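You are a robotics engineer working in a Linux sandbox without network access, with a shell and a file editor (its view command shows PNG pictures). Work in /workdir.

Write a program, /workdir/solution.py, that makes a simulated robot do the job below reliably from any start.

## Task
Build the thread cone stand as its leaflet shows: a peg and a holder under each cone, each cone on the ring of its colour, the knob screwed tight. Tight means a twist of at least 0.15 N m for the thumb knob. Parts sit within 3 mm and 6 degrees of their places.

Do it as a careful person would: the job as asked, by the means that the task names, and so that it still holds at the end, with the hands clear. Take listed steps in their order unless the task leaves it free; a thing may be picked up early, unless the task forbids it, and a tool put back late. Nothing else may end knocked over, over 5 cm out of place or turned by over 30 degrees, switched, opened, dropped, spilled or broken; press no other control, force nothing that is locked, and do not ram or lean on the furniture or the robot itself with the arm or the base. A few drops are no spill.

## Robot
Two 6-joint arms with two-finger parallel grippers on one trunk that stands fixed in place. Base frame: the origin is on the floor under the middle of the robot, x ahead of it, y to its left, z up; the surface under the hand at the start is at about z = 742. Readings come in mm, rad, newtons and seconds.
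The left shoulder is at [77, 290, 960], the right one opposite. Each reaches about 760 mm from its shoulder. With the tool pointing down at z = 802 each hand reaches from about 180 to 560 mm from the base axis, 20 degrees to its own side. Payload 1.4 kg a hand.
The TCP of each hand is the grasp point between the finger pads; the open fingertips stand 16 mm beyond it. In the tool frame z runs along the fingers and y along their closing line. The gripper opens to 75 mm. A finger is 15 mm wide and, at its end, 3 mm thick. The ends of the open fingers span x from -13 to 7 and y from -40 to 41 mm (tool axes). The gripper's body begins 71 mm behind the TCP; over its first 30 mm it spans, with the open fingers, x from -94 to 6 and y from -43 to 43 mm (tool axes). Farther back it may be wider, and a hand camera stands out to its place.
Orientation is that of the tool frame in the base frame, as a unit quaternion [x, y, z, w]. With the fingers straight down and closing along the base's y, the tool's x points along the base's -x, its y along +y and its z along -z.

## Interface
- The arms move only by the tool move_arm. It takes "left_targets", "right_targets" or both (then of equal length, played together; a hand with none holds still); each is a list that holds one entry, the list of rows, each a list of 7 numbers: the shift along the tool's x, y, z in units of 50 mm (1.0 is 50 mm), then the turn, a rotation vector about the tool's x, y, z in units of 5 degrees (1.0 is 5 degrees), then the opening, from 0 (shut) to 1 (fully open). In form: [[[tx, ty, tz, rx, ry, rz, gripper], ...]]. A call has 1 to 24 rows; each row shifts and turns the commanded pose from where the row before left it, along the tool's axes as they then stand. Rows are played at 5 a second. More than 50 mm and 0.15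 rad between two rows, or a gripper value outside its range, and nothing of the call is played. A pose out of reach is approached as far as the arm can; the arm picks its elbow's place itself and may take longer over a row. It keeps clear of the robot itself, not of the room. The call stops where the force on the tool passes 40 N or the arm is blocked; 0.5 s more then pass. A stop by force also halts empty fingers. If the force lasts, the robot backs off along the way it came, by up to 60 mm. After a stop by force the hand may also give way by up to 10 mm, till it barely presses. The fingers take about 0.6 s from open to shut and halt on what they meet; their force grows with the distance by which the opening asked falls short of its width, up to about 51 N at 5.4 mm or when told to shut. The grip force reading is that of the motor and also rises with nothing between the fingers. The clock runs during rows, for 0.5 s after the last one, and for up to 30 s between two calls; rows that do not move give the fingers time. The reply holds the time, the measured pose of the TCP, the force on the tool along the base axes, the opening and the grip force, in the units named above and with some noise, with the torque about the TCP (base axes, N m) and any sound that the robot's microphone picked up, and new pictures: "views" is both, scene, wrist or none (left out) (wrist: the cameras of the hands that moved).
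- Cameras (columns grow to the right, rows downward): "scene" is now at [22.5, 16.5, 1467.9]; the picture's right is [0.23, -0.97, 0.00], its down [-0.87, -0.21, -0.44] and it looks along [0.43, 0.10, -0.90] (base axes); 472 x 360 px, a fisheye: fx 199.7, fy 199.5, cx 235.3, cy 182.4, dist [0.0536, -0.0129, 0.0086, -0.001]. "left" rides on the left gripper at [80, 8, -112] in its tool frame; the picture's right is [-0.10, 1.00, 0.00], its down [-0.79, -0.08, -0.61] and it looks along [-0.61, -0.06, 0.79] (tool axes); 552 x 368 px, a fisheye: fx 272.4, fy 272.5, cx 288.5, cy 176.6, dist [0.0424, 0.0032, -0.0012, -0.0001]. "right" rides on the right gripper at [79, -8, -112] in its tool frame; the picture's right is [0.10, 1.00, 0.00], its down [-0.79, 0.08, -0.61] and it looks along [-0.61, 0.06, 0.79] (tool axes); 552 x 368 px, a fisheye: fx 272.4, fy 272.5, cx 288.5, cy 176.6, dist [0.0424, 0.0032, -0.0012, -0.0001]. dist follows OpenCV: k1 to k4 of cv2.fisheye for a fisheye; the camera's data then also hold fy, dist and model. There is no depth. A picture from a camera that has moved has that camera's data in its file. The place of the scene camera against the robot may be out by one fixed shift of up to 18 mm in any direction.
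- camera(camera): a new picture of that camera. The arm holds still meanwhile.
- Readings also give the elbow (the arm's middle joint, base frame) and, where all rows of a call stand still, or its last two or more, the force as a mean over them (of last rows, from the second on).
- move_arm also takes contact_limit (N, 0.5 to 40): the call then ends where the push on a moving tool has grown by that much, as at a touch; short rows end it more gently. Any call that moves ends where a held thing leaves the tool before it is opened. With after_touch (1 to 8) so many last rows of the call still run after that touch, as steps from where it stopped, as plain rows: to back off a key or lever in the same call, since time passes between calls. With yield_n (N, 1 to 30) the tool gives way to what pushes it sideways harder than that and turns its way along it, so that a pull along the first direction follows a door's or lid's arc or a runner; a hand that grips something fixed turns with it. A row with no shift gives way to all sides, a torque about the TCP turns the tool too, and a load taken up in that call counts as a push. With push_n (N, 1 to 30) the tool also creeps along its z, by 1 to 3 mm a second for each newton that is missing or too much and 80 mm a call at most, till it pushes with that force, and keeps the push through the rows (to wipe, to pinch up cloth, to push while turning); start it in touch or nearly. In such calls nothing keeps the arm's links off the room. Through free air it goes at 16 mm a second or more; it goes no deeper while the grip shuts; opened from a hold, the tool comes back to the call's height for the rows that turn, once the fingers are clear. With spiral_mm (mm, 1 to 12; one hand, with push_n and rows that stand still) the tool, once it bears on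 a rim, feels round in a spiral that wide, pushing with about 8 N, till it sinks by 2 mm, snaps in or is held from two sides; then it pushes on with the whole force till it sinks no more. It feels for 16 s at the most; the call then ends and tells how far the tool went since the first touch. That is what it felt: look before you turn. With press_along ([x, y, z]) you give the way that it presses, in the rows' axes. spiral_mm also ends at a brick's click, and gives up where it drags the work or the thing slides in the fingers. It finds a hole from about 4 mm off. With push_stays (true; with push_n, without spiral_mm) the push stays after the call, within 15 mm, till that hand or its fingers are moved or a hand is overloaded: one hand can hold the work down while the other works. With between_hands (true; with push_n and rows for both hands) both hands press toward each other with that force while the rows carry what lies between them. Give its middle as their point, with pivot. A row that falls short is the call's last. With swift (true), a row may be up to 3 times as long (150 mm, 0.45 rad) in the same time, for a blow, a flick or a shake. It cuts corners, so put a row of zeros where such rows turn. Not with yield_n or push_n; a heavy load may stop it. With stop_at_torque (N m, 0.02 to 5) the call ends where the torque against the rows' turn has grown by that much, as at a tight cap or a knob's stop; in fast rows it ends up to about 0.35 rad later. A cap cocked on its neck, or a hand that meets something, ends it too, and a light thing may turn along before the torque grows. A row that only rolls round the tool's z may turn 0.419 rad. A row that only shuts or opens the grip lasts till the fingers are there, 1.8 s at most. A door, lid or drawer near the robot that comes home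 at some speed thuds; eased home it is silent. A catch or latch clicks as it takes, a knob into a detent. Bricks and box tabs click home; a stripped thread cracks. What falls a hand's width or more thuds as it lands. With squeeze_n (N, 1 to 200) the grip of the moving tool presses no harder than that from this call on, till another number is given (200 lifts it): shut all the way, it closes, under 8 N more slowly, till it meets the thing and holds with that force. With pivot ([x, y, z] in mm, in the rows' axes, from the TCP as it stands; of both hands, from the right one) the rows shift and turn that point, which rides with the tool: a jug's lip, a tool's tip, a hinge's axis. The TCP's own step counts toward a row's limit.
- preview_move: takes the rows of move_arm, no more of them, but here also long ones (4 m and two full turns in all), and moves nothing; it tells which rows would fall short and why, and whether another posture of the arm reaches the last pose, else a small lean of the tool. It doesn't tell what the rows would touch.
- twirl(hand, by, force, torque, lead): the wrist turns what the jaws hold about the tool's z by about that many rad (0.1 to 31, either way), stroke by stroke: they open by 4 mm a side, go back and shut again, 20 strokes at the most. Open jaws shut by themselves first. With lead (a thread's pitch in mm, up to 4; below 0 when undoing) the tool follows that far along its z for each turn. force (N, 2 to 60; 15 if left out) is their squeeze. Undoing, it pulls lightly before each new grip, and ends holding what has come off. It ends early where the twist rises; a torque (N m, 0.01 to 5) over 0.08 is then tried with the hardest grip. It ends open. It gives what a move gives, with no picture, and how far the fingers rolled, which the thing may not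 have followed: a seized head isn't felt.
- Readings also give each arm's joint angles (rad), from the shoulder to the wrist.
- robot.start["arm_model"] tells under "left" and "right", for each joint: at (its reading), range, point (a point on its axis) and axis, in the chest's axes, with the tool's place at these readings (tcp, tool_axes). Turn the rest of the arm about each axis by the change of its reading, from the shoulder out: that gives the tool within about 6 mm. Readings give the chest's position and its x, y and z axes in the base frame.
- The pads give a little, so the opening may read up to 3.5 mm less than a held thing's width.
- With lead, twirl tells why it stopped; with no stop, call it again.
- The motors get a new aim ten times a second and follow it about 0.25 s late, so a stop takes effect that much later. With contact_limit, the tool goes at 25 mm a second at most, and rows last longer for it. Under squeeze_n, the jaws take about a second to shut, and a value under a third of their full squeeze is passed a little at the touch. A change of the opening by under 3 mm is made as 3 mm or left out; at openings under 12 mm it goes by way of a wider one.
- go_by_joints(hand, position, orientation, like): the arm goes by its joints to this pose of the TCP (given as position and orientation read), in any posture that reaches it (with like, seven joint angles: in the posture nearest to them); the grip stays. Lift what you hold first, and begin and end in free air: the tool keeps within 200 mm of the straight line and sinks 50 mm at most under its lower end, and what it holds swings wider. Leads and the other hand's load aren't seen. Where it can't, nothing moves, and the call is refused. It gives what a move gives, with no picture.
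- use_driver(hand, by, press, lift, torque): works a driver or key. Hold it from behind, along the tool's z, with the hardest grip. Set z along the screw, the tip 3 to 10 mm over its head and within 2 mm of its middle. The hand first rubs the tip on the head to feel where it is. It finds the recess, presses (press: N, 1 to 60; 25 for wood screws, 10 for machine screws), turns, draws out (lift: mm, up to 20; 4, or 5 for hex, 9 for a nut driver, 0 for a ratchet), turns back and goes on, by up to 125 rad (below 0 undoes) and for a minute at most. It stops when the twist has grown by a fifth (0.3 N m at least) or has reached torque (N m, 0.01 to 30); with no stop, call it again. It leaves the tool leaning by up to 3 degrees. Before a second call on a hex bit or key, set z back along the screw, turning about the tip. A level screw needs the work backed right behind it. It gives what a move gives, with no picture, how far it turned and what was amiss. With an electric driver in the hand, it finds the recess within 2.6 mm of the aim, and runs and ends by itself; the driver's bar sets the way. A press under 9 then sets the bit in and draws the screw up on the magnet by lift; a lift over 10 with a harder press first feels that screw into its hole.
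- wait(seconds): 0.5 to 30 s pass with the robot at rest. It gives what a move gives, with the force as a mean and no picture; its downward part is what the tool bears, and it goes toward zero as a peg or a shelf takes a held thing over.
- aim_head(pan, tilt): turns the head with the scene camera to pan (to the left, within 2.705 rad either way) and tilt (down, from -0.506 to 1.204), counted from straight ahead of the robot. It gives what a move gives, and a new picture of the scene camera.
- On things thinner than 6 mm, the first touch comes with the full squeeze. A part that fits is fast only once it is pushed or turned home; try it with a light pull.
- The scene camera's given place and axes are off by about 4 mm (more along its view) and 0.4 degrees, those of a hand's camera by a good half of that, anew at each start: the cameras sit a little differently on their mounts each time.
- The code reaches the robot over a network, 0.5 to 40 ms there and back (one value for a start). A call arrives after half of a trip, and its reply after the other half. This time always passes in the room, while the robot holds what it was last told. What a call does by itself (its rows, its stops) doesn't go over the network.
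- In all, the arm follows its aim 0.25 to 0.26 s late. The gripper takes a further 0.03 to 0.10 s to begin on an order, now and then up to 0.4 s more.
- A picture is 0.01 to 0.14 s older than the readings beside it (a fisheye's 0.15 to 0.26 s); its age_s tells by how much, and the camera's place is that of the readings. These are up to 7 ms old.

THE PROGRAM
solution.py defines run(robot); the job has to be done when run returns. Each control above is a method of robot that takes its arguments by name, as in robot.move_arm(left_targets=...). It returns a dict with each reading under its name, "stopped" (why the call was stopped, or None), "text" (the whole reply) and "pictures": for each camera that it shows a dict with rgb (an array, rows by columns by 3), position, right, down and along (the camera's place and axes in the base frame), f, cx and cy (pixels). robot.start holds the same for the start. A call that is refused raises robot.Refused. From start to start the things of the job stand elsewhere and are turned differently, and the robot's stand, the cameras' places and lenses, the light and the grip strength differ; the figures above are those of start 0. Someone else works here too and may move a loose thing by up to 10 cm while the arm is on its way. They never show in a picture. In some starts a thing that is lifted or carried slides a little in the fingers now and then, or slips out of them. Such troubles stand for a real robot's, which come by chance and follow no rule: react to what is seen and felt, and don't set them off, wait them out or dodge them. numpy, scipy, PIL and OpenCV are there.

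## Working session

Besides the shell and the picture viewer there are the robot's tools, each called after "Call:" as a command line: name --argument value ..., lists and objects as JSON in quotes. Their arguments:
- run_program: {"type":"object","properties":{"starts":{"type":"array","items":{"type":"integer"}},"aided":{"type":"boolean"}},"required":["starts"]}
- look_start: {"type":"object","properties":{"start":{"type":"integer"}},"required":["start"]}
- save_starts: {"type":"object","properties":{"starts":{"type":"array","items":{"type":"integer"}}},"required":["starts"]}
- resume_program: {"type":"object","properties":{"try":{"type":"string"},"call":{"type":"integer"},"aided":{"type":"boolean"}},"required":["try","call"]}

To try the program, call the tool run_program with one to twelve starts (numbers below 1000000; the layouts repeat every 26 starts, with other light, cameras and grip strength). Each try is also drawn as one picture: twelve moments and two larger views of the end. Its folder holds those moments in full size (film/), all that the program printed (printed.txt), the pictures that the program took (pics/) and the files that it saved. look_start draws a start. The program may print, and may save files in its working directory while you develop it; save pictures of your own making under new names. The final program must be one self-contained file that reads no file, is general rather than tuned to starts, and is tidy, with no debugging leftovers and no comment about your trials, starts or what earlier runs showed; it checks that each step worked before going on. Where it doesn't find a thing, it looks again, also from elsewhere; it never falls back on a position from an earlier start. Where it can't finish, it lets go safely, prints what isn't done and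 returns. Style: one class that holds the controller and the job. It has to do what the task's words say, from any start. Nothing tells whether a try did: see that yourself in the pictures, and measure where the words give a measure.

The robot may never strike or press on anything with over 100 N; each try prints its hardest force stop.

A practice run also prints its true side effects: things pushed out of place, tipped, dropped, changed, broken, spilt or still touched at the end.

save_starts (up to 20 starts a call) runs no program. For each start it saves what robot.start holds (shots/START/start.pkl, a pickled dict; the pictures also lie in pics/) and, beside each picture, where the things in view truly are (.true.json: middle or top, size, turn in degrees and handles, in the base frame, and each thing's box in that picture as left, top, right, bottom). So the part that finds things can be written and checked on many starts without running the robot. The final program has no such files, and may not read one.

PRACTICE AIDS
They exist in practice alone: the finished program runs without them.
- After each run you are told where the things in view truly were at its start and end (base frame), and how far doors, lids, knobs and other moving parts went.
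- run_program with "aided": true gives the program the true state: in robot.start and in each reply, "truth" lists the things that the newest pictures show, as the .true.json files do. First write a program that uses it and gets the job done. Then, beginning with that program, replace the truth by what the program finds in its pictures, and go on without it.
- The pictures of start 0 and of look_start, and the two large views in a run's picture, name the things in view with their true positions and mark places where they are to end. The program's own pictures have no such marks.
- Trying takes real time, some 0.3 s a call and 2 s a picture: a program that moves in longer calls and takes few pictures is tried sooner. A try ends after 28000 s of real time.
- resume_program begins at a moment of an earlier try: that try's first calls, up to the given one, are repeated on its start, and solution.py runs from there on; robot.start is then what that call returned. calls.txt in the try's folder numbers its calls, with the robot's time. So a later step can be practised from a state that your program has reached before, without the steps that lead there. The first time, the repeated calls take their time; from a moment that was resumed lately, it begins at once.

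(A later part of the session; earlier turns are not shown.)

View /workdir/v/a.png

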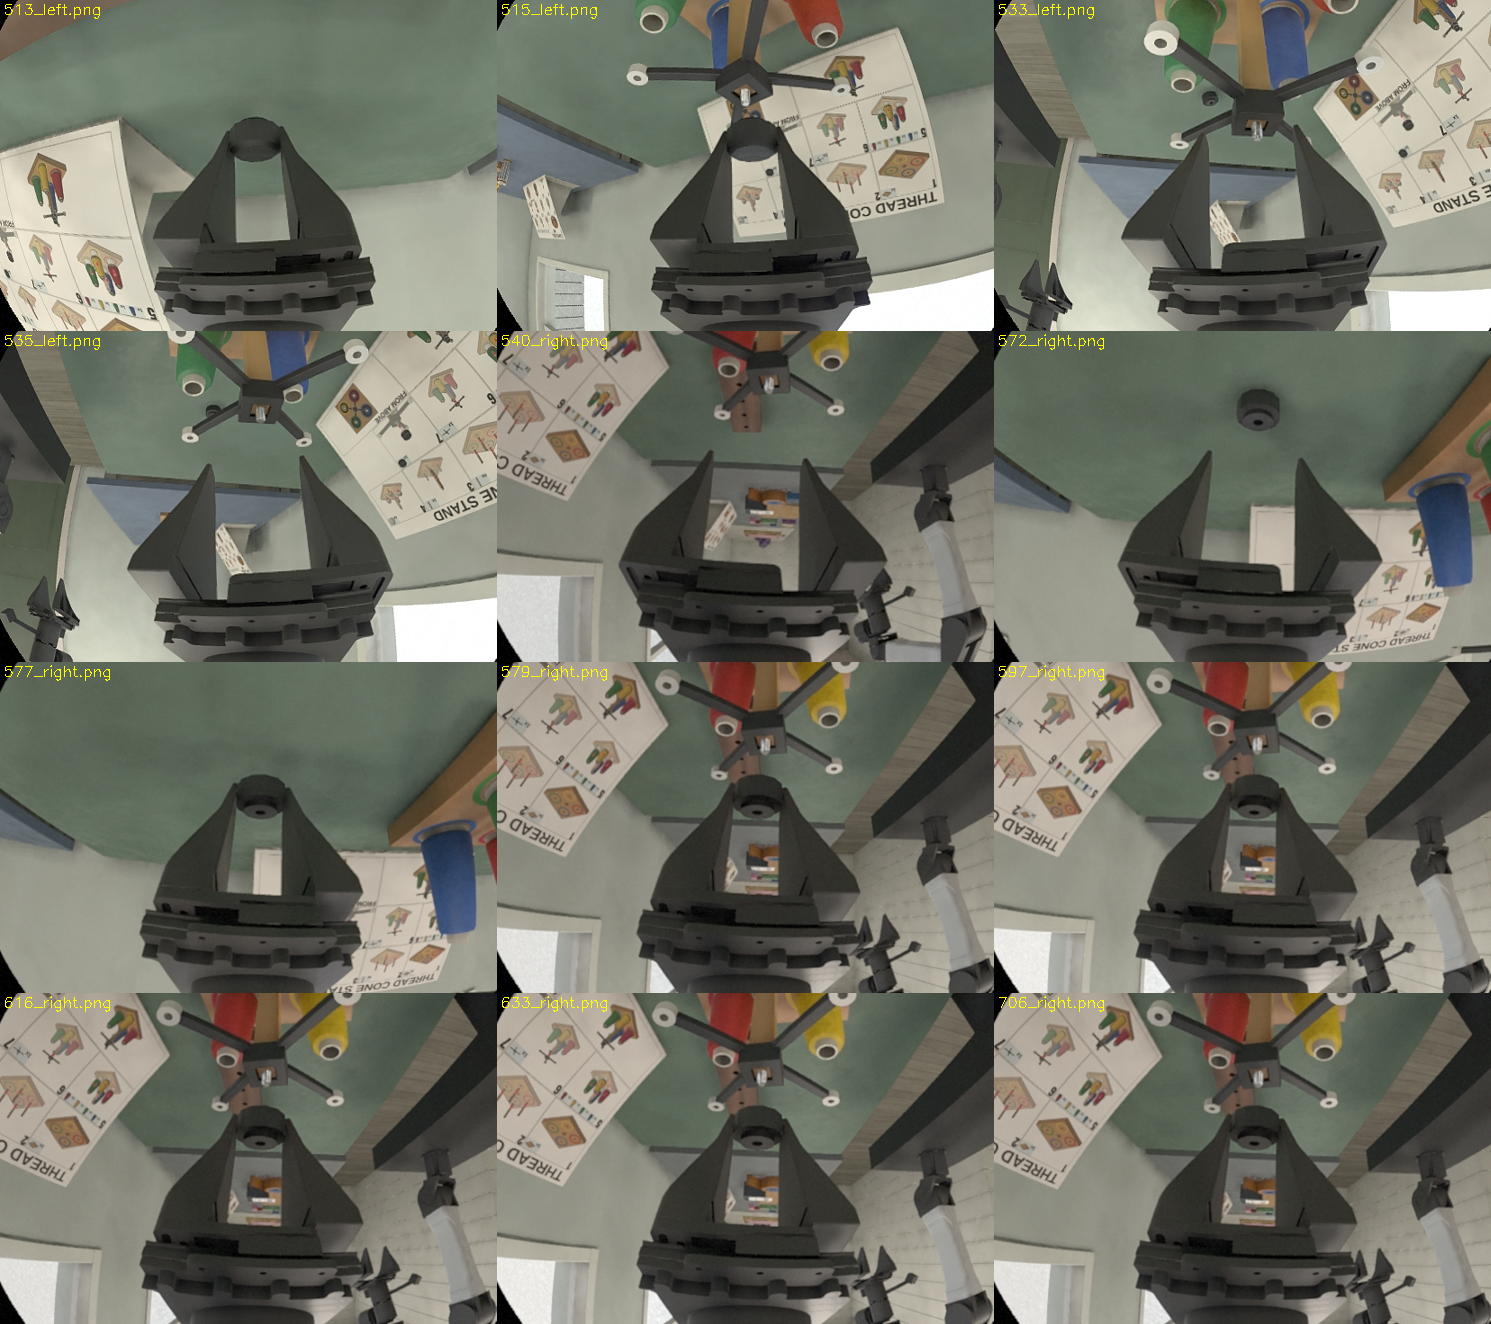

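```bash
cd /workdir && cat src/b_parts*
```

```text
# ---------------------------------------------------------------------------------------------------- the things

def solid(tint, frame, half, corners, slope=None):
    """A convex piece of a thing: its faces and edges for the cameras, its half sizes for keeping clear."""
    corners = carry(frame, corners)
    hull = ConvexHull(corners)
    normals = hull.equations[:, :3]
    edges = np.array([[*np.delete(hull.simplices[a], k), a, b] for a, others in enumerate(hull.neighbors)
                      for k, b in enumerate(others) if a < b and normals[a] @ normals[b] < 0.9999])
    return Record(tint=tint, frame=frame, half=np.array(half), slope=slope, corners=corners, ends=corners[edges[:, :2]],
                  sides=hull.equations[edges[:, 2:]], faces=np.unique(hull.equations.round(5), axis=0), flat=False)


def drum(tint, *profile, at=(0, 0), facets=32):
    """A round piece; its profile is given as (height, radius) from the foot up."""
    heights, radii = np.transpose(profile)
    middle, ring = (heights[0] + heights[-1]) / 2, turn(Z, np.arange(facets) * 2 * np.pi / facets)[:, :3, 0]
    corners = np.vstack([radius * ring + (height - middle) * Z for height, radius in profile])
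    slope = (np.diff(radii) / np.diff(heights))[np.diff(heights).argmax()]
    radius = (radii - slope * (heights - middle)).max()
    return solid(tint, shift([*at, middle]), [radius, radius, heights[-1] - middle], corners, slope)


def slab(tint, low, high, length, width=None, angle=0.0, at=(0, 0), lean=0.0):
    half = np.array([length, width or length, high - low]) / 2
    corners = np.array([(x, y, z) for x in (-1, 1) for y in (-1, 1) for z in (-1, 1)]) * half
    return solid(tint, shift([*at, low + half[2]]) @ turn(Z, angle) @ turn(Y, lean), half, corners)


def disc(tint, height, radius):
    """A round face or the mouth of a hole, which shows only from above."""
    piece = drum(tint, (height - 10, radius), (height, radius))
    rim = (piece.sides[..., 2] > 0.9).any(1)
    piece.ends, piece.sides, piece.flat = piece.ends[rim], piece.sides[rim], True
    piece.sides[piece.sides[..., 2] < 0.9] *= [100, 100, 0, 1e6]
    return piece


def edge_marks(pieces, end_weight):
    """Short steps along all edges of a shape: middle, step, the two faces that meet there, weight, piece's number."""
    spacing = np.ptp(pieces[0].corners, axis=0).max() ** 0.5 / 2.5
    marks, top = [], max([piece.corners[:, 2].max() for piece in pieces if piece.tint], default=0)
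    for number, piece in enumerate(pieces):
        for (a, b), sides in zip(piece.ends, piece.sides):
            count = int(np.linalg.norm(b - a) / spacing) + 1 if piece.tint else 0
            weight = end_weight if np.isclose((a[2] + b[2]) / 2, [0, top]).any() else 1
            marks += [(a + (k + 0.5) * (b - a) / count, (b - a) / count, sides, weight, number) for k in range(count)]
    return [np.array(values) for values in zip(*marks)]


def distance(piece, points):
    """How far points, given in a piece's own frame, lie outside it."""
    beyond = np.abs(points) - piece.half
    if piece.slope is not None:
        radius = piece.half[0] + piece.slope * np.clip(points[..., 2], -piece.half[2], piece.half[2])
        beyond = np.stack([np.hypot(points[..., 0], points[..., 1]) - radius, beyond[..., 2]], -1)
    return np.linalg.norm(np.maximum(beyond, 0), axis=-1) + np.minimum(beyond.max(-1), 0)


RINGS = {"blue": (-52, 52), "green": (52, 52), "red": (-52, -52), "yellow": (52, -52)}
RING_RADIUS, BASE_TOP = 33.62, 26.0
RACK_SLOTS, RACK_FLOOR = (-100, -50, 0, 50, 100), 6.0
PEG_FOOT, MAST_FOOT, MAST_SHOULDER, TENON_TOP, MAST_LENGTH = 8.0, 8.0, 185.0, 202.0, 212.0

SHAPES = {
    "base": [slab("wood", 0, BASE_TOP, 200)],
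    "rack": [slab("brown", 0, 26, 255, 70)],
    "leaflet": [slab("white", -17, 282, 4, 420, at=(-25, 0), lean=0.49)],
    "peg": [drum("dowel", (0, 5), (95, 5))],
    "mast": [slab("wood", 0, MAST_SHOULDER, 18), slab("wood", MAST_SHOULDER, TENON_TOP, 12),
             drum(None, (TENON_TOP, 3), (MAST_LENGTH, 3))],
    "holder": [drum("white", (0, 21.6), (8, 21.7), (28, 18.8)), disc("white", 28, 18.5), disc("shadow", 28, 5.6)],
    "cone": [drum("thread", (7.8, 28.0), (11, 28.9), (94, 20.3), (103.5, 18)),
             drum("white", (103.5, 12.2), (114, 10.6))],
    "cross": [slab("black", 0, 18, 27.8)]
             + [slab("black", 0, 6, 47, 8, np.arctan2(y, x), at=(0.59 * x, 0.59 * y)) for x, y in RINGS.values()]
             + [drum("white", (0, 7.3), (8, 7.3), at=at, facets=16) for at in RINGS.values()],
    "knob": [drum("black", (3.5, 14.6), (17, 14.6), (19, 10)), drum(None, (0, 8), (3.5, 8))],
    "clutter": [slab(None, 0, 110, 2000)],
    "trunk": [slab(None, 810, 850, 250, 880, at=(38, 0)), drum(None, (860, 40), (1520, 40), at=(-35, 0))],
}
# A rod's short ends weigh more than its sides, since they alone tell how it lies lengthwise.
EDGE_MARKS = {kind: edge_marks(pieces, 4 if kind == "peg" else 1) for kind, pieces in SHAPES.items()}
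HELD_MARKS = {**EDGE_MARKS, "mast": edge_marks(SHAPES["mast"], 6)}
SHOULDER = drum(None, (-100, 72), (45, 72))


def hand_pieces(gap):
    """The fingers and the gripper's body as its own camera sees them, in the tool's frame."""
    levels = [(16, (-4, 6), 2), (-22, (-38, 7), 14), (-58, (-95, 7), 30)]
    fingers = [[(x, side * (gap / 2 + y), z) for z, xs, thick in levels for x in xs for y in (0, thick)]
               for side in (-1, 1)]
    return [solid(None, np.eye(4), 0, corners) for corners in fingers] + [slab(None, -140, -60, 100, 80, at=(-44, 0))]


def column(radius, low, high, count):
    return [(0, 0, z, radius) for z in np.linspace(low, high, count)]


def hold(at, beyond, width, play=24):
    """A place to grip a part: its height on the axis, how far beyond the TCP it lies, and the part's width there."""
    return Record(at=at, beyond=beyond, width=width, gap=width + play)


# For each kind of part:
#   height         its length
#   holds          where it is gripped to be fitted; then other places, for getting it out of where it has fallen
#   sides          how many ways round it can be gripped and set down (a round part counts as many)
#   rests          the angles, in degrees from upright, at which it can lie on a table
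#   squeeze        the grip force
#   onto           the fitted part that it is aimed at, where that can stand a little off its place
#   foot           its foot's height in the finished stand
#   entry          how far above that place it meets what it goes into or onto
#   clear          how far above that place it is free of all that
#   lean, drag     the lean with which its rim is hooked in, and the way it is then drawn along the lean
#   wobble         how far what takes it can be drawn along with it
#   sink           how far it sinks below its entry at the least, once it is in
#   push           the force that sends it home
#   balls          balls that fill it, for keeping it clear while it is carried
KINDS = {
    "peg": Record(
        height=95, holds=[hold(73, 0, 10), hold(47, 6, 10, 14), hold(15, 6, 10, 14)],
        sides=24, rests=[0, 90], squeeze=200, onto=None, foot=PEG_FOOT,
        entry=18, clear=18, lean=0.22, drag=5.5, wobble=0, sink=8, push=30,
        balls=column(6, 6, 89, 9)),
    "mast": Record(
        height=212, holds=[hold(160, 0, 18), hold(100, 6, 18, 16), hold(35, 6, 18, 16)],
        sides=4, rests=[0, 90], squeeze=200, onto=None, foot=MAST_FOOT,
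        entry=18, clear=18, lean=0.12, drag=5.0, wobble=0, sink=8, push=15,
        balls=column(13, 12, 200, 12)),
    "holder": Record(
        height=28, holds=[hold(16.5, 6, 42), hold(16.5, 9, 42, 14)],
        sides=24, rests=[0, 97, 180], squeeze=200, onto="peg", foot=BASE_TOP,
        entry=77, clear=77, lean=0.22, drag=-3.0, wobble=4, sink=8, push=10,
        balls=column(24, 16, 16, 1)),
    "cone": Record(
        height=114, holds=[hold(85, 0, 43), hold(93, 8, 41, 14), hold(55, 4, 50, 16), hold(22, 4, 56, 16)],
        sides=24, rests=[0, 96], squeeze=20, onto=None, foot=BASE_TOP,
        entry=28, clear=77, lean=0.0, drag=0.0, wobble=4, sink=8, push=10,
        balls=column(33, 22, 22, 1) + column(28, 50, 90, 3)),
    "cross": Record(
        height=18, holds=[hold(16, 8, 28)],
        sides=4, rests=[0, 180], squeeze=200, onto="mast", foot=MAST_FOOT + MAST_SHOULDER,
        entry=17, clear=27, lean=0.12, drag=-0.5, wobble=6, sink=8, push=10,
        balls=column(16, 12, 12, 1) + [(x * k, y * k, 9, 9) for x, y in RINGS.values() for k in (0.4, 0.6, 0.8, 1)]),
    "knob": Record(
        height=19, holds=[hold(13, 8, 30), hold(13, 9, 30, 14)],
        sides=24, rests=[0, 90, 180], squeeze=200, onto="cross", foot=MAST_FOOT + MAST_SHOULDER + 18,
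        entry=9, clear=9, lean=0.22, drag=-1.5, wobble=6, sink=1.3, push=5,
        balls=column(16, 12, 12, 1)),
}
RODS = ("peg", "mast")
STIFF = 0.11  # the twist's reading, in N m, when the knob has come down
TIGHT = 0.33  # the reading at which it is tight, whatever the joints' friction adds
GENTLE_GRIP = 7  # with this the fingers shut slowly, and roll a lying part to their middle
LIGHT_GRIP = 10  # with this the fingers slip round the knob when it has come down
MAST_PLAY = 0.04  # tightening the knob turns the mast this far in its socket
MOST_MISHAPS, MOST_RELAYS = 10, 6
TILTS = np.radians([-20, -10, 0, 10, 20, 30, 35, 40, 45, 50, 60, 65])  # of the tool against a part's axis
ANY_TILTS = np.r_[TILTS, np.radians([75, 90, 105, 120, 135, 150, -50, -70, -90, -110, -132])]
STEEP = 0.65  # a tool that tilts by more than this can't push hard
DRAGS = [0.8, 1.2, 1.6, 2.0, 2.2, 2.2, 2.2, 2.2]
NEAR_MISSES = [(0, 0), (-2, 0), (0, 1.5), (0, -1.5), (3, 0), (-5, 0), (0, 3), (0, -3)]  # along the drag, and across it
MOST_LAG = 16  # an aim that has to lie this far under its target is pressing on something
ROOMY, TRAVEL_ROOM, LEAST_ROOM = 30.0, 22.0, 5.0


def on_table(points, margin=0):
    """Whether the points lie over the part of the table that the arms can work on."""
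    return (np.abs(points[..., 0] - 460) < 340 + margin) & (np.abs(points[..., 1]) < 640 + margin)


def usual_hold(part):
    return KINDS[part.kind].holds[0]


def hover_height(part):
    """How far the hand rises from its grip till the fingertips are well over the part's top."""
    return KINDS[part.kind].height - usual_hold(part).at - usual_hold(part).beyond + 40


def grip_poses(part, tilts=TILTS, place=None):
    """The tool's poses in a part's frame, for each tilt against the part's axis and each way round."""
    sides, place = KINDS[part.kind].sides, place or usual_hold(part)
    rounds = turn(Z, np.arange(sides) * 2 * np.pi / sides)
    return rounds @ (shift(place.at * Z) @ turn(Y, np.pi - tilts) @ shift(-place.beyond * Z))[:, None]


def stroke(possible):
    """The first and the number of the longest run of possible ways round, going clockwise."""
    runs = [np.argmin(np.r_[np.roll(possible[::-1], first + 1), False]) for first in range(len(possible))]
    return np.argmax(runs), max(runs)


def new_thing(kind, pose=None, colour=None, marks=EDGE_MARKS):
    """The pose is None while a thing is missing. A started part has a seat, and stands proud of it till home."""
    return Record(kind=kind, colour=colour, pieces=SHAPES[kind], marks=marks[kind], pose=pose,
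                  seat=None, proud=0.0, home=False, tries=0, relays=0, failed_grips=[])


def corners(thing):
    return np.vstack([piece.corners for piece in thing.pieces] + [0 * Z])


def middle(thing):
    return carry(thing.pose, (corners(thing).min(0) + corners(thing).max(0)) / 2)


def lowest(thing, pose):
    return carry(pose, corners(thing))[:, 2].min()


def leeway(thing):
    """How far off a first guess of a thing's place may be."""
    return np.ptp(thing.pieces[0].corners, axis=0).max() ** 0.5


def room_at(points, things):
    """How far the points lie outside the nearest of the things."""
    return np.min([distance(piece, carry(inverse(thing.pose @ piece.frame), points))
                   for thing in things for piece in thing.pieces], 0)


def footprint(things):
    """The convex area of the table that lies among these things, or behind them."""
    points = np.vstack([carry(thing.pose, corners(thing)) for thing in things])
    return ConvexHull(np.vstack([points, points + 300 * X])[:, :2])


def room_in(area, points):
    """How far the points lie inside the area, seen from above."""
    return -(points[..., :2] @ area.equations[:, :2].T + area.equations[:, 2]).max(-1)


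def room_by_readings(arm, q):
    """The room between hand and trunk as the robot reckons it to keep clear: by its readings, with open fingers."""
    balls = hand_balls(FULL_GAP)[:-1]
    middles = carry(tool_at(arm.given, q - misread(arm, q)), balls[:, :3])
    return (room_at(middles, [new_thing("trunk", np.eye(4))]) - balls[:, 3]).min(1) - 4


def resting_poses(thing, fallen):
    """The ways in which a thing can rest on a floor, with its middle over the origin."""
    for tip in KINDS[thing.kind].rests if fallen else [0]:
        points = carry(turn(Y, np.radians(tip)), corners(thing))
        yield shift(-np.r_[(points.min(0) + points.max(0))[:2] / 2, points[:, 2].min()]) @ turn(Y, np.radians(tip))


def name(part):
    return f"{part.colour} cone" if part.colour else part.kind
```

```bash
cd /workdir && cat src/c_vision*; sed -n '490,525p' runs/045_start218/calls.txt | tr '\n' ';'; cat runs/045_start218/pics/572_right.json
```

```text
# ---------------------------------------------------------------------------------------------------- seeing

# How each ring differs from the wood round it, in log(red / green) and log(green / blue).
RING_HUES = {"blue": (-0.74, -1.0), "green": (-0.85, 0.15), "red": (0.85, -0.39), "yellow": (-0.14, 0.83)}


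def camera_pose(picture):
    axes = Rotation.from_matrix(np.array([picture["right"], picture["down"], picture["along"]], float).T)
    return shift(picture["position"]) @ turn(axes.as_rotvec())


def new_view(picture, pose, hands=()):
    """A picture with its lens and pose; tone holds log(red / green), log(green / blue) and log brightness."""
    rgb = cv2.GaussianBlur(picture["rgb"].astype(np.float32), (0, 0), 0.6)
    mix = np.array([[1, -1, 0], [0, 1, -1], [1 / 3, 1 / 3, 1 / 3]], np.float32).T
    view = Record(pose=pose, colours=rgb @ mix, tone=np.log(rgb + 8) @ mix, layers={}, hands=list(hands),
                  focal=np.array([picture["f"], picture["fy"]]), centre=np.array([picture["cx"], picture["cy"]]),
                  lens=np.r_[picture["dist"][::-1], 1])
    view.rgb = picture["rgb"]  #dbg
    view.cells = rays(view, np.mgrid[0.5:rgb.shape[1]:2, 0.5:rgb.shape[0]:2].T)
    return view


def project(view, points, pose=None):
    local = carry(inverse(view.pose if pose is None else pose), points)
    off = np.hypot(local[..., 0], local[..., 1]) + 1e-9
    angle = np.minimum(np.arctan2(off, local[..., 2]), 1.5)
    return view.centre + view.focal * local[..., :2] * (angle * np.polyval(view.lens, angle ** 2) / off)[..., None]


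def rays(view, pixels):
    flat = (np.asarray(pixels, float) - view.centre) / view.focal
    angle = bent = np.linalg.norm(flat, axis=-1) + 1e-9
    for _ in range(6):
        angle = bent / np.polyval(view.lens, angle ** 2)
    local = np.concatenate([flat * (np.sin(angle) / bent)[..., None], np.cos(angle)[..., None]], -1)
    return local @ view.pose[:3, :3].T


def sample(image, pixels):
    flat = np.asarray(pixels, np.float32).reshape(-1, 2)
    padded = np.vstack([flat, np.zeros((1024 - len(flat) % 1024, 2), np.float32)]).reshape(-1, 1024, 2)
    values = cv2.remap(image, padded, None, cv2.INTER_LINEAR, borderMode=cv2.BORDER_REPLICATE)
    return values.reshape((-1,) + image.shape[2:])[:len(flat)].reshape(np.shape(pixels)[:-1] + image.shape[2:])


def at_cells(cells, pixels):
    index = np.clip((pixels + 0.5) // 2, 0, np.array(cells.shape[1::-1]) - 1).astype(int)
    return cells[index[..., 1], index[..., 0]]


def in_picture(view, pixels, margin=3):
    half = np.array(view.tone.shape[1::-1]) / 2 - 0.5
    off = np.abs(pixels - half) + margin
    return np.all(off < half, -1) & (np.linalg.norm(off / view.focal, axis=-1) < 1.09)


def ring_marks(count=48):
    """Points along the middle of the base's rings, the outward direction there, and what to weigh the tone by."""
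    outward = turn(Z, np.arange(count) * 2 * np.pi / count)[:, :3, 0]
    points = np.vstack([np.r_[at, BASE_TOP] + RING_RADIUS * outward for at in RINGS.values()])
    hues = np.repeat([(*RING_HUES[colour], 0) for colour in RINGS], count, 0)
    return points, np.tile(outward, (len(RINGS), 1)), hues / (hues ** 2).sum(1, keepdims=True)


def ring_scores(view, cameras):
    """How well the rings show, for each of many camera poses in the base's frame."""
    points, outward, hues = (marks[::3] for marks in ring_marks())
    pixels = project(view, np.vstack([points, points - 6.5 * outward, points + 6.5 * outward]), cameras)
    pixels = pixels.reshape(len(cameras), 3, -1, 2)
    strength = (sample(view.tone, pixels) * hues).sum(-1)
    return (np.clip(strength[:, 0] - strength[:, 1:].max(1), 0, 0.7) * in_picture(view, pixels[:, 0])).mean(1)


def turned_to_rings(view, pose):
    """Of the four poses that give the base the same outline, the one that puts each ring's colour in its place."""
    poses, (points, _, hues) = pose @ turn(Z, np.arange(4) * np.pi / 2), ring_marks()
    return poses[(sample(view.tone, project(view, points, inverse(poses) @ view.pose)) * hues).sum((1, 2)).argmax()]


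def solve(misfit, start, **options):
    """The unknowns, near the start, with the least misfit."""
    return start + least_squares(lambda step: misfit(start + step), 0 * start, **options).x


def fit_rings(view, camera, expected, spreads):
    """Refine a camera's pose in the base's frame from the rings. Returns it with the share of the rings seen.

    It is taken to differ from the expected pose by a nudge of about spreads.
    """
    points, outward, hues = ring_marks()
    for reach in (7, 3, 2):
        steps = np.arange(-reach - 7, reach + 7.01, 0.25)
        pixels = project(view, points[:, None] + steps[:, None] * outward[:, None], camera[None])
        strength = (sample(view.tone, pixels) * hues[:, None]).sum(-1)
        smooth = uniform_filter1d(strength, 17, axis=1)
        ridge = smooth[:, 24:-24] - np.maximum(smooth[:, :-48], smooth[:, 48:])
        window = ridge.argmax(1)[:, None] + np.arange(49)
        profile = np.take_along_axis(strength, window, 1)
        before, after = profile[:, :5].mean(1), profile[:, -5:].mean(1)
        seen = (ridge.max(1) > 0.4) & in_picture(view, pixels).all(1) & (np.abs(before - after) < 0.3)
        if seen.sum() < 12:
            return camera, 0.0
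        profile = profile - np.linspace(before, after, 49).T
        weight = np.clip(profile / np.maximum(profile.max(1, keepdims=True), 1e-3) - 0.25, 1e-6, 0.5)
        found = project(view, points + np.average(steps[window], 1, weight)[:, None] * outward, camera)[seen]
        along = unit(project(view, points + np.cross(Z, outward), camera) - project(view, points, camera))[seen]
        across = along[:, ::-1] * [-1, 1]

        def misfit(x):
            gaps = project(view, points[seen], nudge(x * spreads) @ expected) - found
            return np.r_[0.5 * x, (gaps * across).sum(1)]

        so_far = camera @ inverse(expected)
        start = np.r_[origin(so_far), np.degrees(rotation_vector(so_far))] / spreads
        x = solve(misfit, start, loss="cauchy", f_scale=0.5)
        camera = nudge(x * spreads) @ expected
    return camera, (np.abs(misfit(x)[6:]) < 0.7).sum() / len(points)


def nudge(x):
    """A small motion: three shifts in mm, then three turns in degrees."""
    return shift(x[..., :3]) @ turn(np.radians(x[..., 3:]))


def grid(*axes):
    return np.stack(np.meshgrid(*axes, indexing="ij"), -1).reshape(-1, len(axes))


def depths(eye, sights, things):
    """How far off each line of sight meets one of the things; endless where it meets none."""
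    result = np.full(sights.shape[:-1], np.inf)
    for thing in things:
        start, ways = carry(inverse(thing.pose), eye), sights @ thing.pose[:3, :3]
        for piece in thing.pieces:
            away = piece.corners.mean(0) - start
            beside = away @ away - ((piece.corners - start - away) ** 2).sum(1).max()
            near = ways @ away >= (np.sqrt(beside) if beside > 0 else -np.inf)
            toward = piece.faces[:, :3] @ ways[near].T + 1e-9
            meets = -(piece.faces @ np.r_[start, 1])[:, None] / toward
            enter, leave = np.where(toward < 0, meets, 0).max(0), np.where(toward > 0, meets, np.inf).min(0)
            result[near] = np.minimum(result[near], np.where(enter < leave, enter, np.inf))
    return result


def depth_map(view, things):
    """For each cell of 2 x 2 pixels, how far off the nearest of the things, or the camera's own hand, is."""
    things = things + view.hands
    keys = [(thing.kind, thing.pose.tobytes()) for thing in things]
    view.layers.update({key: depths(origin(view.pose), view.cells, [thing])
                        for key, thing in zip(keys, things) if key not in view.layers})
    return np.min([view.layers[key] for key in keys], 0)


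def on_level(view, height):
    """Where each cell's line of sight comes down to a height."""
    return origin(view.pose) + view.cells * (height - view.pose[2, 3]) / np.minimum(view.cells[..., 2:], -1e-3)


# What things look like against the table's top: the middle of their tone, and its spread.
TINTS = {
    "table": ((0, 0, -0.1), (0.035, 0.035, 0.25)),
    "white": ((0.15, -0.05, 0.4), (0.06, 0.07, 0.33)),
    "black": ((0.11, -0.09, -0.9), (0.07, 0.08, 0.36)),
    "shadow": ((0.17, -0.02, -0.6), (0.1, 0.12, 0.5)),
    "wood": ((0.37, 0.25, 0.0), (0.07, 0.1, 0.4)),
    "dowel": ((0.45, 0.35, -0.2), (0.1, 0.15, 0.4)),
    "brown": ((0.32, 0.07, -0.55), (0.07, 0.08, 0.35)),
    "blue": ((-0.19, -0.56, -0.45), (0.12, 0.15, 0.4)),
    "green": ((-0.36, 0.29, -0.5), (0.12, 0.12, 0.4)),
    "red": ((0.98, -0.06, -0.55), (0.22, 0.18, 0.4)),
    "yellow": ((0.31, 0.89, -0.15), (0.11, 0.2, 0.4)),
}
HAND_SHADE = (-15, 0, -20)  # round this point in the tool's frame, things look much darker
SURE, FOUND, GONE = 0.8, 0.45, 0.3  # shares of a thing's outline that are borne out


def likeness(tones, tints):
    """From 0 to 1: whether these tones are of their tints, rather than of the table or of anything else."""
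    own, table = (np.exp(-0.5 * (((tones - tint[..., 0, :]) / tint[..., 1, :]) ** 2).sum(-1))
                  for tint in (np.asarray(tints), np.array(TINTS["table"])))
    return own / (own + table + 0.02)


def tints_of(thing):
    return [thing.colour if piece.tint == "thread" else piece.tint for piece in thing.pieces]


def blob_shares(cells):
    """For each cell that is set, a weight that gives all blobs of some size the same in sum."""
    _, labels, stats, _ = cv2.connectedComponentsWithStats(cells.astype(np.uint8))
    inward = np.minimum(cv2.distanceTransform(cells.astype(np.uint8), cv2.DIST_L2, 3)[cells], 4) ** 2
    return inward / np.bincount(labels[cells], inward)[labels[cells]] * np.minimum(stats[labels[cells], 4] / 30, 1) ** 2


def outline(view, thing, poses):
    """Points of the outline that a thing has in a view, for each of many poses."""
    points, steps, sides, weights, pieces = thing.marks
    eye = origin(view.pose)
    facing = np.moveaxis(sides @ (inverse(poses) @ np.r_[eye, 1]).T, -1, 0) > 0
    which, mark = np.nonzero(facing[..., 0] != facing[..., 1])
    points = np.einsum("nij,nj->ni", poses[which, :3, :3], points[mark]) + origin(poses)[which]
    steps, bulges = (np.einsum("nij,nj->ni", poses[which, :3, :3], v[mark]) for v in (steps, sides[..., :3].sum(1)))
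    outward = np.cross(steps, unit(points - eye))
    away = np.linalg.norm(points - eye, axis=1)
    tints = np.array([TINTS[tint or "table"] for tint in tints_of(thing)])[pieces[mark]]
    for hand in view.hands:
        shade = np.exp(-(np.linalg.norm(points - carry(hand.pose, HAND_SHADE), axis=1) / 45) ** 4)
        tints[:, 1] *= 1 + shade[:, None] * [1.5, 1.5, 3]
    return Record(which=which, points=points, away=away, pixel=away / view.focal[0], piece=pieces[mark],
                  length=np.linalg.norm(outward, axis=1), outward=unit(outward * (outward * bulges).sum(1)[:, None]),
                  tints=tints, weight=weights[mark],
                  depth=np.array([piece.half.min() for piece in thing.pieces])[pieces[mark]])


def match(views, hidden, thing, poses, reach=0):
    """For each pose: the share of the outline that is shown, the share of that which is borne out to within reach
    (score), and the evidence that all of it gives for this pose against the others.

    hidden holds each view's depth map of all the other things. Near views count for more than far ones.
    """
    sums = []
    for view, others in zip(views, hidden):
        line = outline(view, thing, poses)
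        wide = np.maximum(reach, 1.5 * line.pixel)
        inner = project(view, line.points - np.minimum(wide, line.depth)[:, None] * line.outward)
        outer = project(view, line.points + wide[:, None] * line.outward)
        shown = in_picture(view, outer)
        shown &= np.minimum(at_cells(others, inner), at_cells(others, outer)) > line.away - 4 - 2 * wide
        inside, outside = sample(view.tone, inner), sample(view.tone, outer)
        contrast = (((inside - outside) / [0.13, 0.13, 0.35]) ** 2).sum(1)
        borne_out = likeness(inside, line.tints) * np.minimum(contrast, 1)
        weight = line.weight * line.length / line.pixel / line.pixel.mean()
        sums.append([np.bincount(line.which, share * weight, len(poses)) for share in (1, shown, shown * borne_out)])
    whole, in_sight, borne_out = np.swapaxes(sums, 0, 1)
    return Record(score=borne_out.sum(0) / (0.9 * in_sight.sum(0) + 0.1 * whole.max(0)),
                  shown=(in_sight / whole).max(0),
                  evidence=(borne_out - GONE * in_sight).sum(0) / (in_sight.sum(0) + 0.1 * whole.max(0)).mean())


def likely_poses(views, hidden, thing, rest, spots, spin, random):
    """The few places, at or near the spots and turned by up to spin, at which a thing at rest suits the views best."""
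    tried = np.c_[spots, random.uniform(-spin, spin, len(spots))]
    for spread in (1.2, 0.7, 0):
        poses = shift(tried[:, :3]) @ turn(Z, tried[:, 3]) @ rest
        scores, best = match(views, hidden, thing, poses, 0.7 * leeway(thing)).score, []
        while len(best) < (20 if spread else 4) and scores.max() > 0.15:
            best.append(scores.argmax())
            scores[np.linalg.norm((tried - tried[best[-1]]) * [1, 1, 0, 50 * spread], axis=1) < 3 * leeway(thing)] = 0
        if not best or not spread:
            return poses[best]
        steps = random.normal(size=(15, len(best), 4)) * spread * [leeway(thing), leeway(thing), 0, 0.2]
        tried = np.vstack([tried[best], *(tried[best] + steps)])


def find_edges(view, thing, pose, others, reach):
    """Outline points with an edge within reach (pixels), the planes through eye and edge, and their weights."""
    line, eye = outline(view, thing, pose[None]), origin(view.pose)
    steps = np.arange(-reach - 2, reach + 2.01, 0.25)
    crossings = line.points[:, None] + np.outer(line.pixel, steps)[..., None] * line.outward[:, None]
    pixels = project(view, crossings, view.pose[None])
    beside = [unit(line.points + k * line.pixel[:, None] * line.outward - eye) for k in (1, 3, -2)]
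    shown = np.array([piece.flat for piece in thing.pieces])[line.piece]
    shown |= np.isinf(depths(eye, beside[0], [Record(pose=pose, pieces=thing.pieces)]))
    shown &= in_picture(view, pixels).all(1)
    shown &= depths(eye, np.array(beside), others).min(0) > line.away - 2 - 6 * line.pixel
    colours = sample(view.colours, pixels)
    slope = np.linalg.norm(colours[:, 10:-6] - colours[:, 6:-10], axis=-1)
    alike = likeness(sample(view.tone, pixels), line.tints[:, None])
    merit = np.sqrt(slope) * (0.1 + alike[:, :-16]) * (1.5 - alike[:, 16:]) * (1 - 0.3 * (steps[8:-8] / reach) ** 2)
    peaks = (slope >= np.roll(slope, 1, 1)) & (slope >= np.roll(slope, -1, 1))
    peaks[:, [0, -1]] = False
    best = (merit * peaks).argmax(1)
    top = slope[np.arange(len(best)), best]
    weight = np.maximum(slope - 0.7 * top[:, None], 1e-9) * (np.abs(np.arange(slope.shape[1]) - best[:, None]) <= 5)
    offset = np.average(np.broadcast_to(steps[8:-8], slope.shape), 1, weight) * line.pixel
    keep = shown & (best > 0)
    sights = unit(line.points + offset[:, None] * line.outward - eye)
    normals = unit(line.outward - sights * (line.outward * sights).sum(1)[:, None])
    trust = np.sqrt(line.weight * np.minimum(line.length / line.pixel, 6) / 6) * np.minimum(top / 6, 1)
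    return carry(inverse(pose), line.points[keep]), (normals / line.pixel[:, None])[keep], trust[keep]


def nudged(thing, frame, x):
    """A thing's pose after nudges that are given in a frame."""
    return frame @ nudge(x) @ inverse(frame) @ thing.pose


def seek(views, hidden, thing, frame, spreads):
    """The nudge, about spreads wide, with which a thing's outline suits the views best."""
    random, tried, scale = np.random.default_rng(0), np.zeros((1, 6)), 1.0
    while True:
        reach, count = 0.7 * scale * spreads[:3].max(), 120 if scale < 1 else 400
        tried = np.vstack([tried, random.choice(tried, count) + random.normal(size=(count, 6)) * scale * spreads])
        scores = match(views, hidden, thing, nudged(thing, frame, tried), reach).evidence
        scores -= 0.004 * ((tried / (spreads + 1e-9)) ** 2).sum(1)
        tried, scale = tried[np.argsort(-scores)[:12]], 0.65 * scale
        if reach < 1:
            return tried[0]


def locate(views, thing, others, frame, spreads):
    """As seek, then fitted to the pictures' edges: the pose, with what match says of it."""
    hidden, spreads = [depth_map(view, others) for view in views], np.asarray(spreads, float)

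    def posed(y):
        return nudged(thing, frame, y[:6] * spreads)

    def misfit(y):
        """The last of the unknowns is how much all edges seem to lie outward."""
        gaps = np.concatenate([trust * (((carry(posed(y), points) - origin(view.pose)) * normals).sum(1) + 0.3 * y[6])
                               for view, (points, normals, trust) in zip(views, edges)])
        return np.r_[y, np.sign(gaps) * np.sqrt(np.log1p((gaps / 0.6) ** 2))]

    y = np.r_[seek(views, hidden, thing, frame, spreads) / (spreads + 1e-9), 0]
    for reach in (4, 2.5, 2):
        edges = [find_edges(view, thing, posed(y), others + view.hands, reach) for view in views]
        y = solve(misfit, y, max_nfev=10)
    found = match(views, hidden, thing, posed(y)[None], 2.0)
    return Record(pose=posed(y), score=found.score[0], shown=found.shown[0])


def fit_arm(arm, readings, cameras, target):
    """What an arm's readings are off by, from where its camera was at these joint readings, looking at a target."""
    spreads = np.array([0.5, 0.5, 0.5, 3, 1.5, 2.5, 15, 15, 15, 0.3, 1, 0.7, 2.5, 2.5, 3, 0.25, 0.25, 0.25, 3, 3, 3])
    targets, bent = carry(inverse(cameras), [target]), np.array([q + sag(arm, q) for q in readings])

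    def model(x):
        x = x * spreads
        offsets = np.radians(x[:6])
        undone = origin(tool_at(arm, POINTING_DOWN) - tool_at(arm, POINTING_DOWN + offsets))
        return Record(side=arm.side, offsets=offsets, drift=undone + x[18:], root=arm.given.root @ nudge(x[6:12]),
                      mount=arm.given.mount @ nudge(x[12:18]))

    def misfit(x):
        tried = model(x)
        errors = inverse(cameras) @ tool_at(tried, bent + misread(tried, readings)) @ tried.mount
        return np.r_[x, (carry(errors, targets) - targets).ravel() / 0.55,
                     np.degrees(rotation_vector(errors)).ravel() / 0.12]

    x = solve(misfit, 0 * spreads, loss="soft_l1", f_scale=2)
    return model(x), np.sqrt(np.mean(misfit(x)[len(spreads):] ** 2))
490 867.0 s move_arm;491 867.8 s move_arm;492 867.8 s camera;493 870.4 s move_arm;494 872.1 s move_arm;495 877.0 s move_arm;496 878.3 s move_arm;497 879.0 s move_arm;498 880.7 s move_arm;499 882.7 s move_arm;500 886.2 s move_arm;501 886.2 s camera;502 888.8 s move_arm;503 888.8 s camera;504 893.0 s move_arm;505 893.0 s camera;506 896.0 s move_arm;507 896.0 s camera;508 898.0 s move_arm;509 898.0 s camera;510 902.4 s move_arm;511 907.8 s move_arm;512 907.8 s camera;513 910.4 s move_arm;514 910.4 s camera;515 915.0 s move_arm;516 915.0 s camera;517 918.0 s move_arm;518 918.0 s camera;519 919.8 s move_arm;520 919.9 s camera;521 926.4 s move_arm;522 930.8 s move_arm;523 930.8 s camera;524 932.6 s move_arm;525 934.3 s move_arm;{"position": [349.0, -284.0, 857.8], "right": [-0.2009, 0.9733, -0.1109], "down": [0.294, 0.1679, 0.9409], "along": [0.9344, 0.1564, -0.32], "f": 272.4, "cx": 288.5, "cy": 176.6, "fy": 272.5, "dist": [0.0424, 0.0032, -0.0012, -0.0001], "model": "fisheye", "age_s": 0.164}
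```

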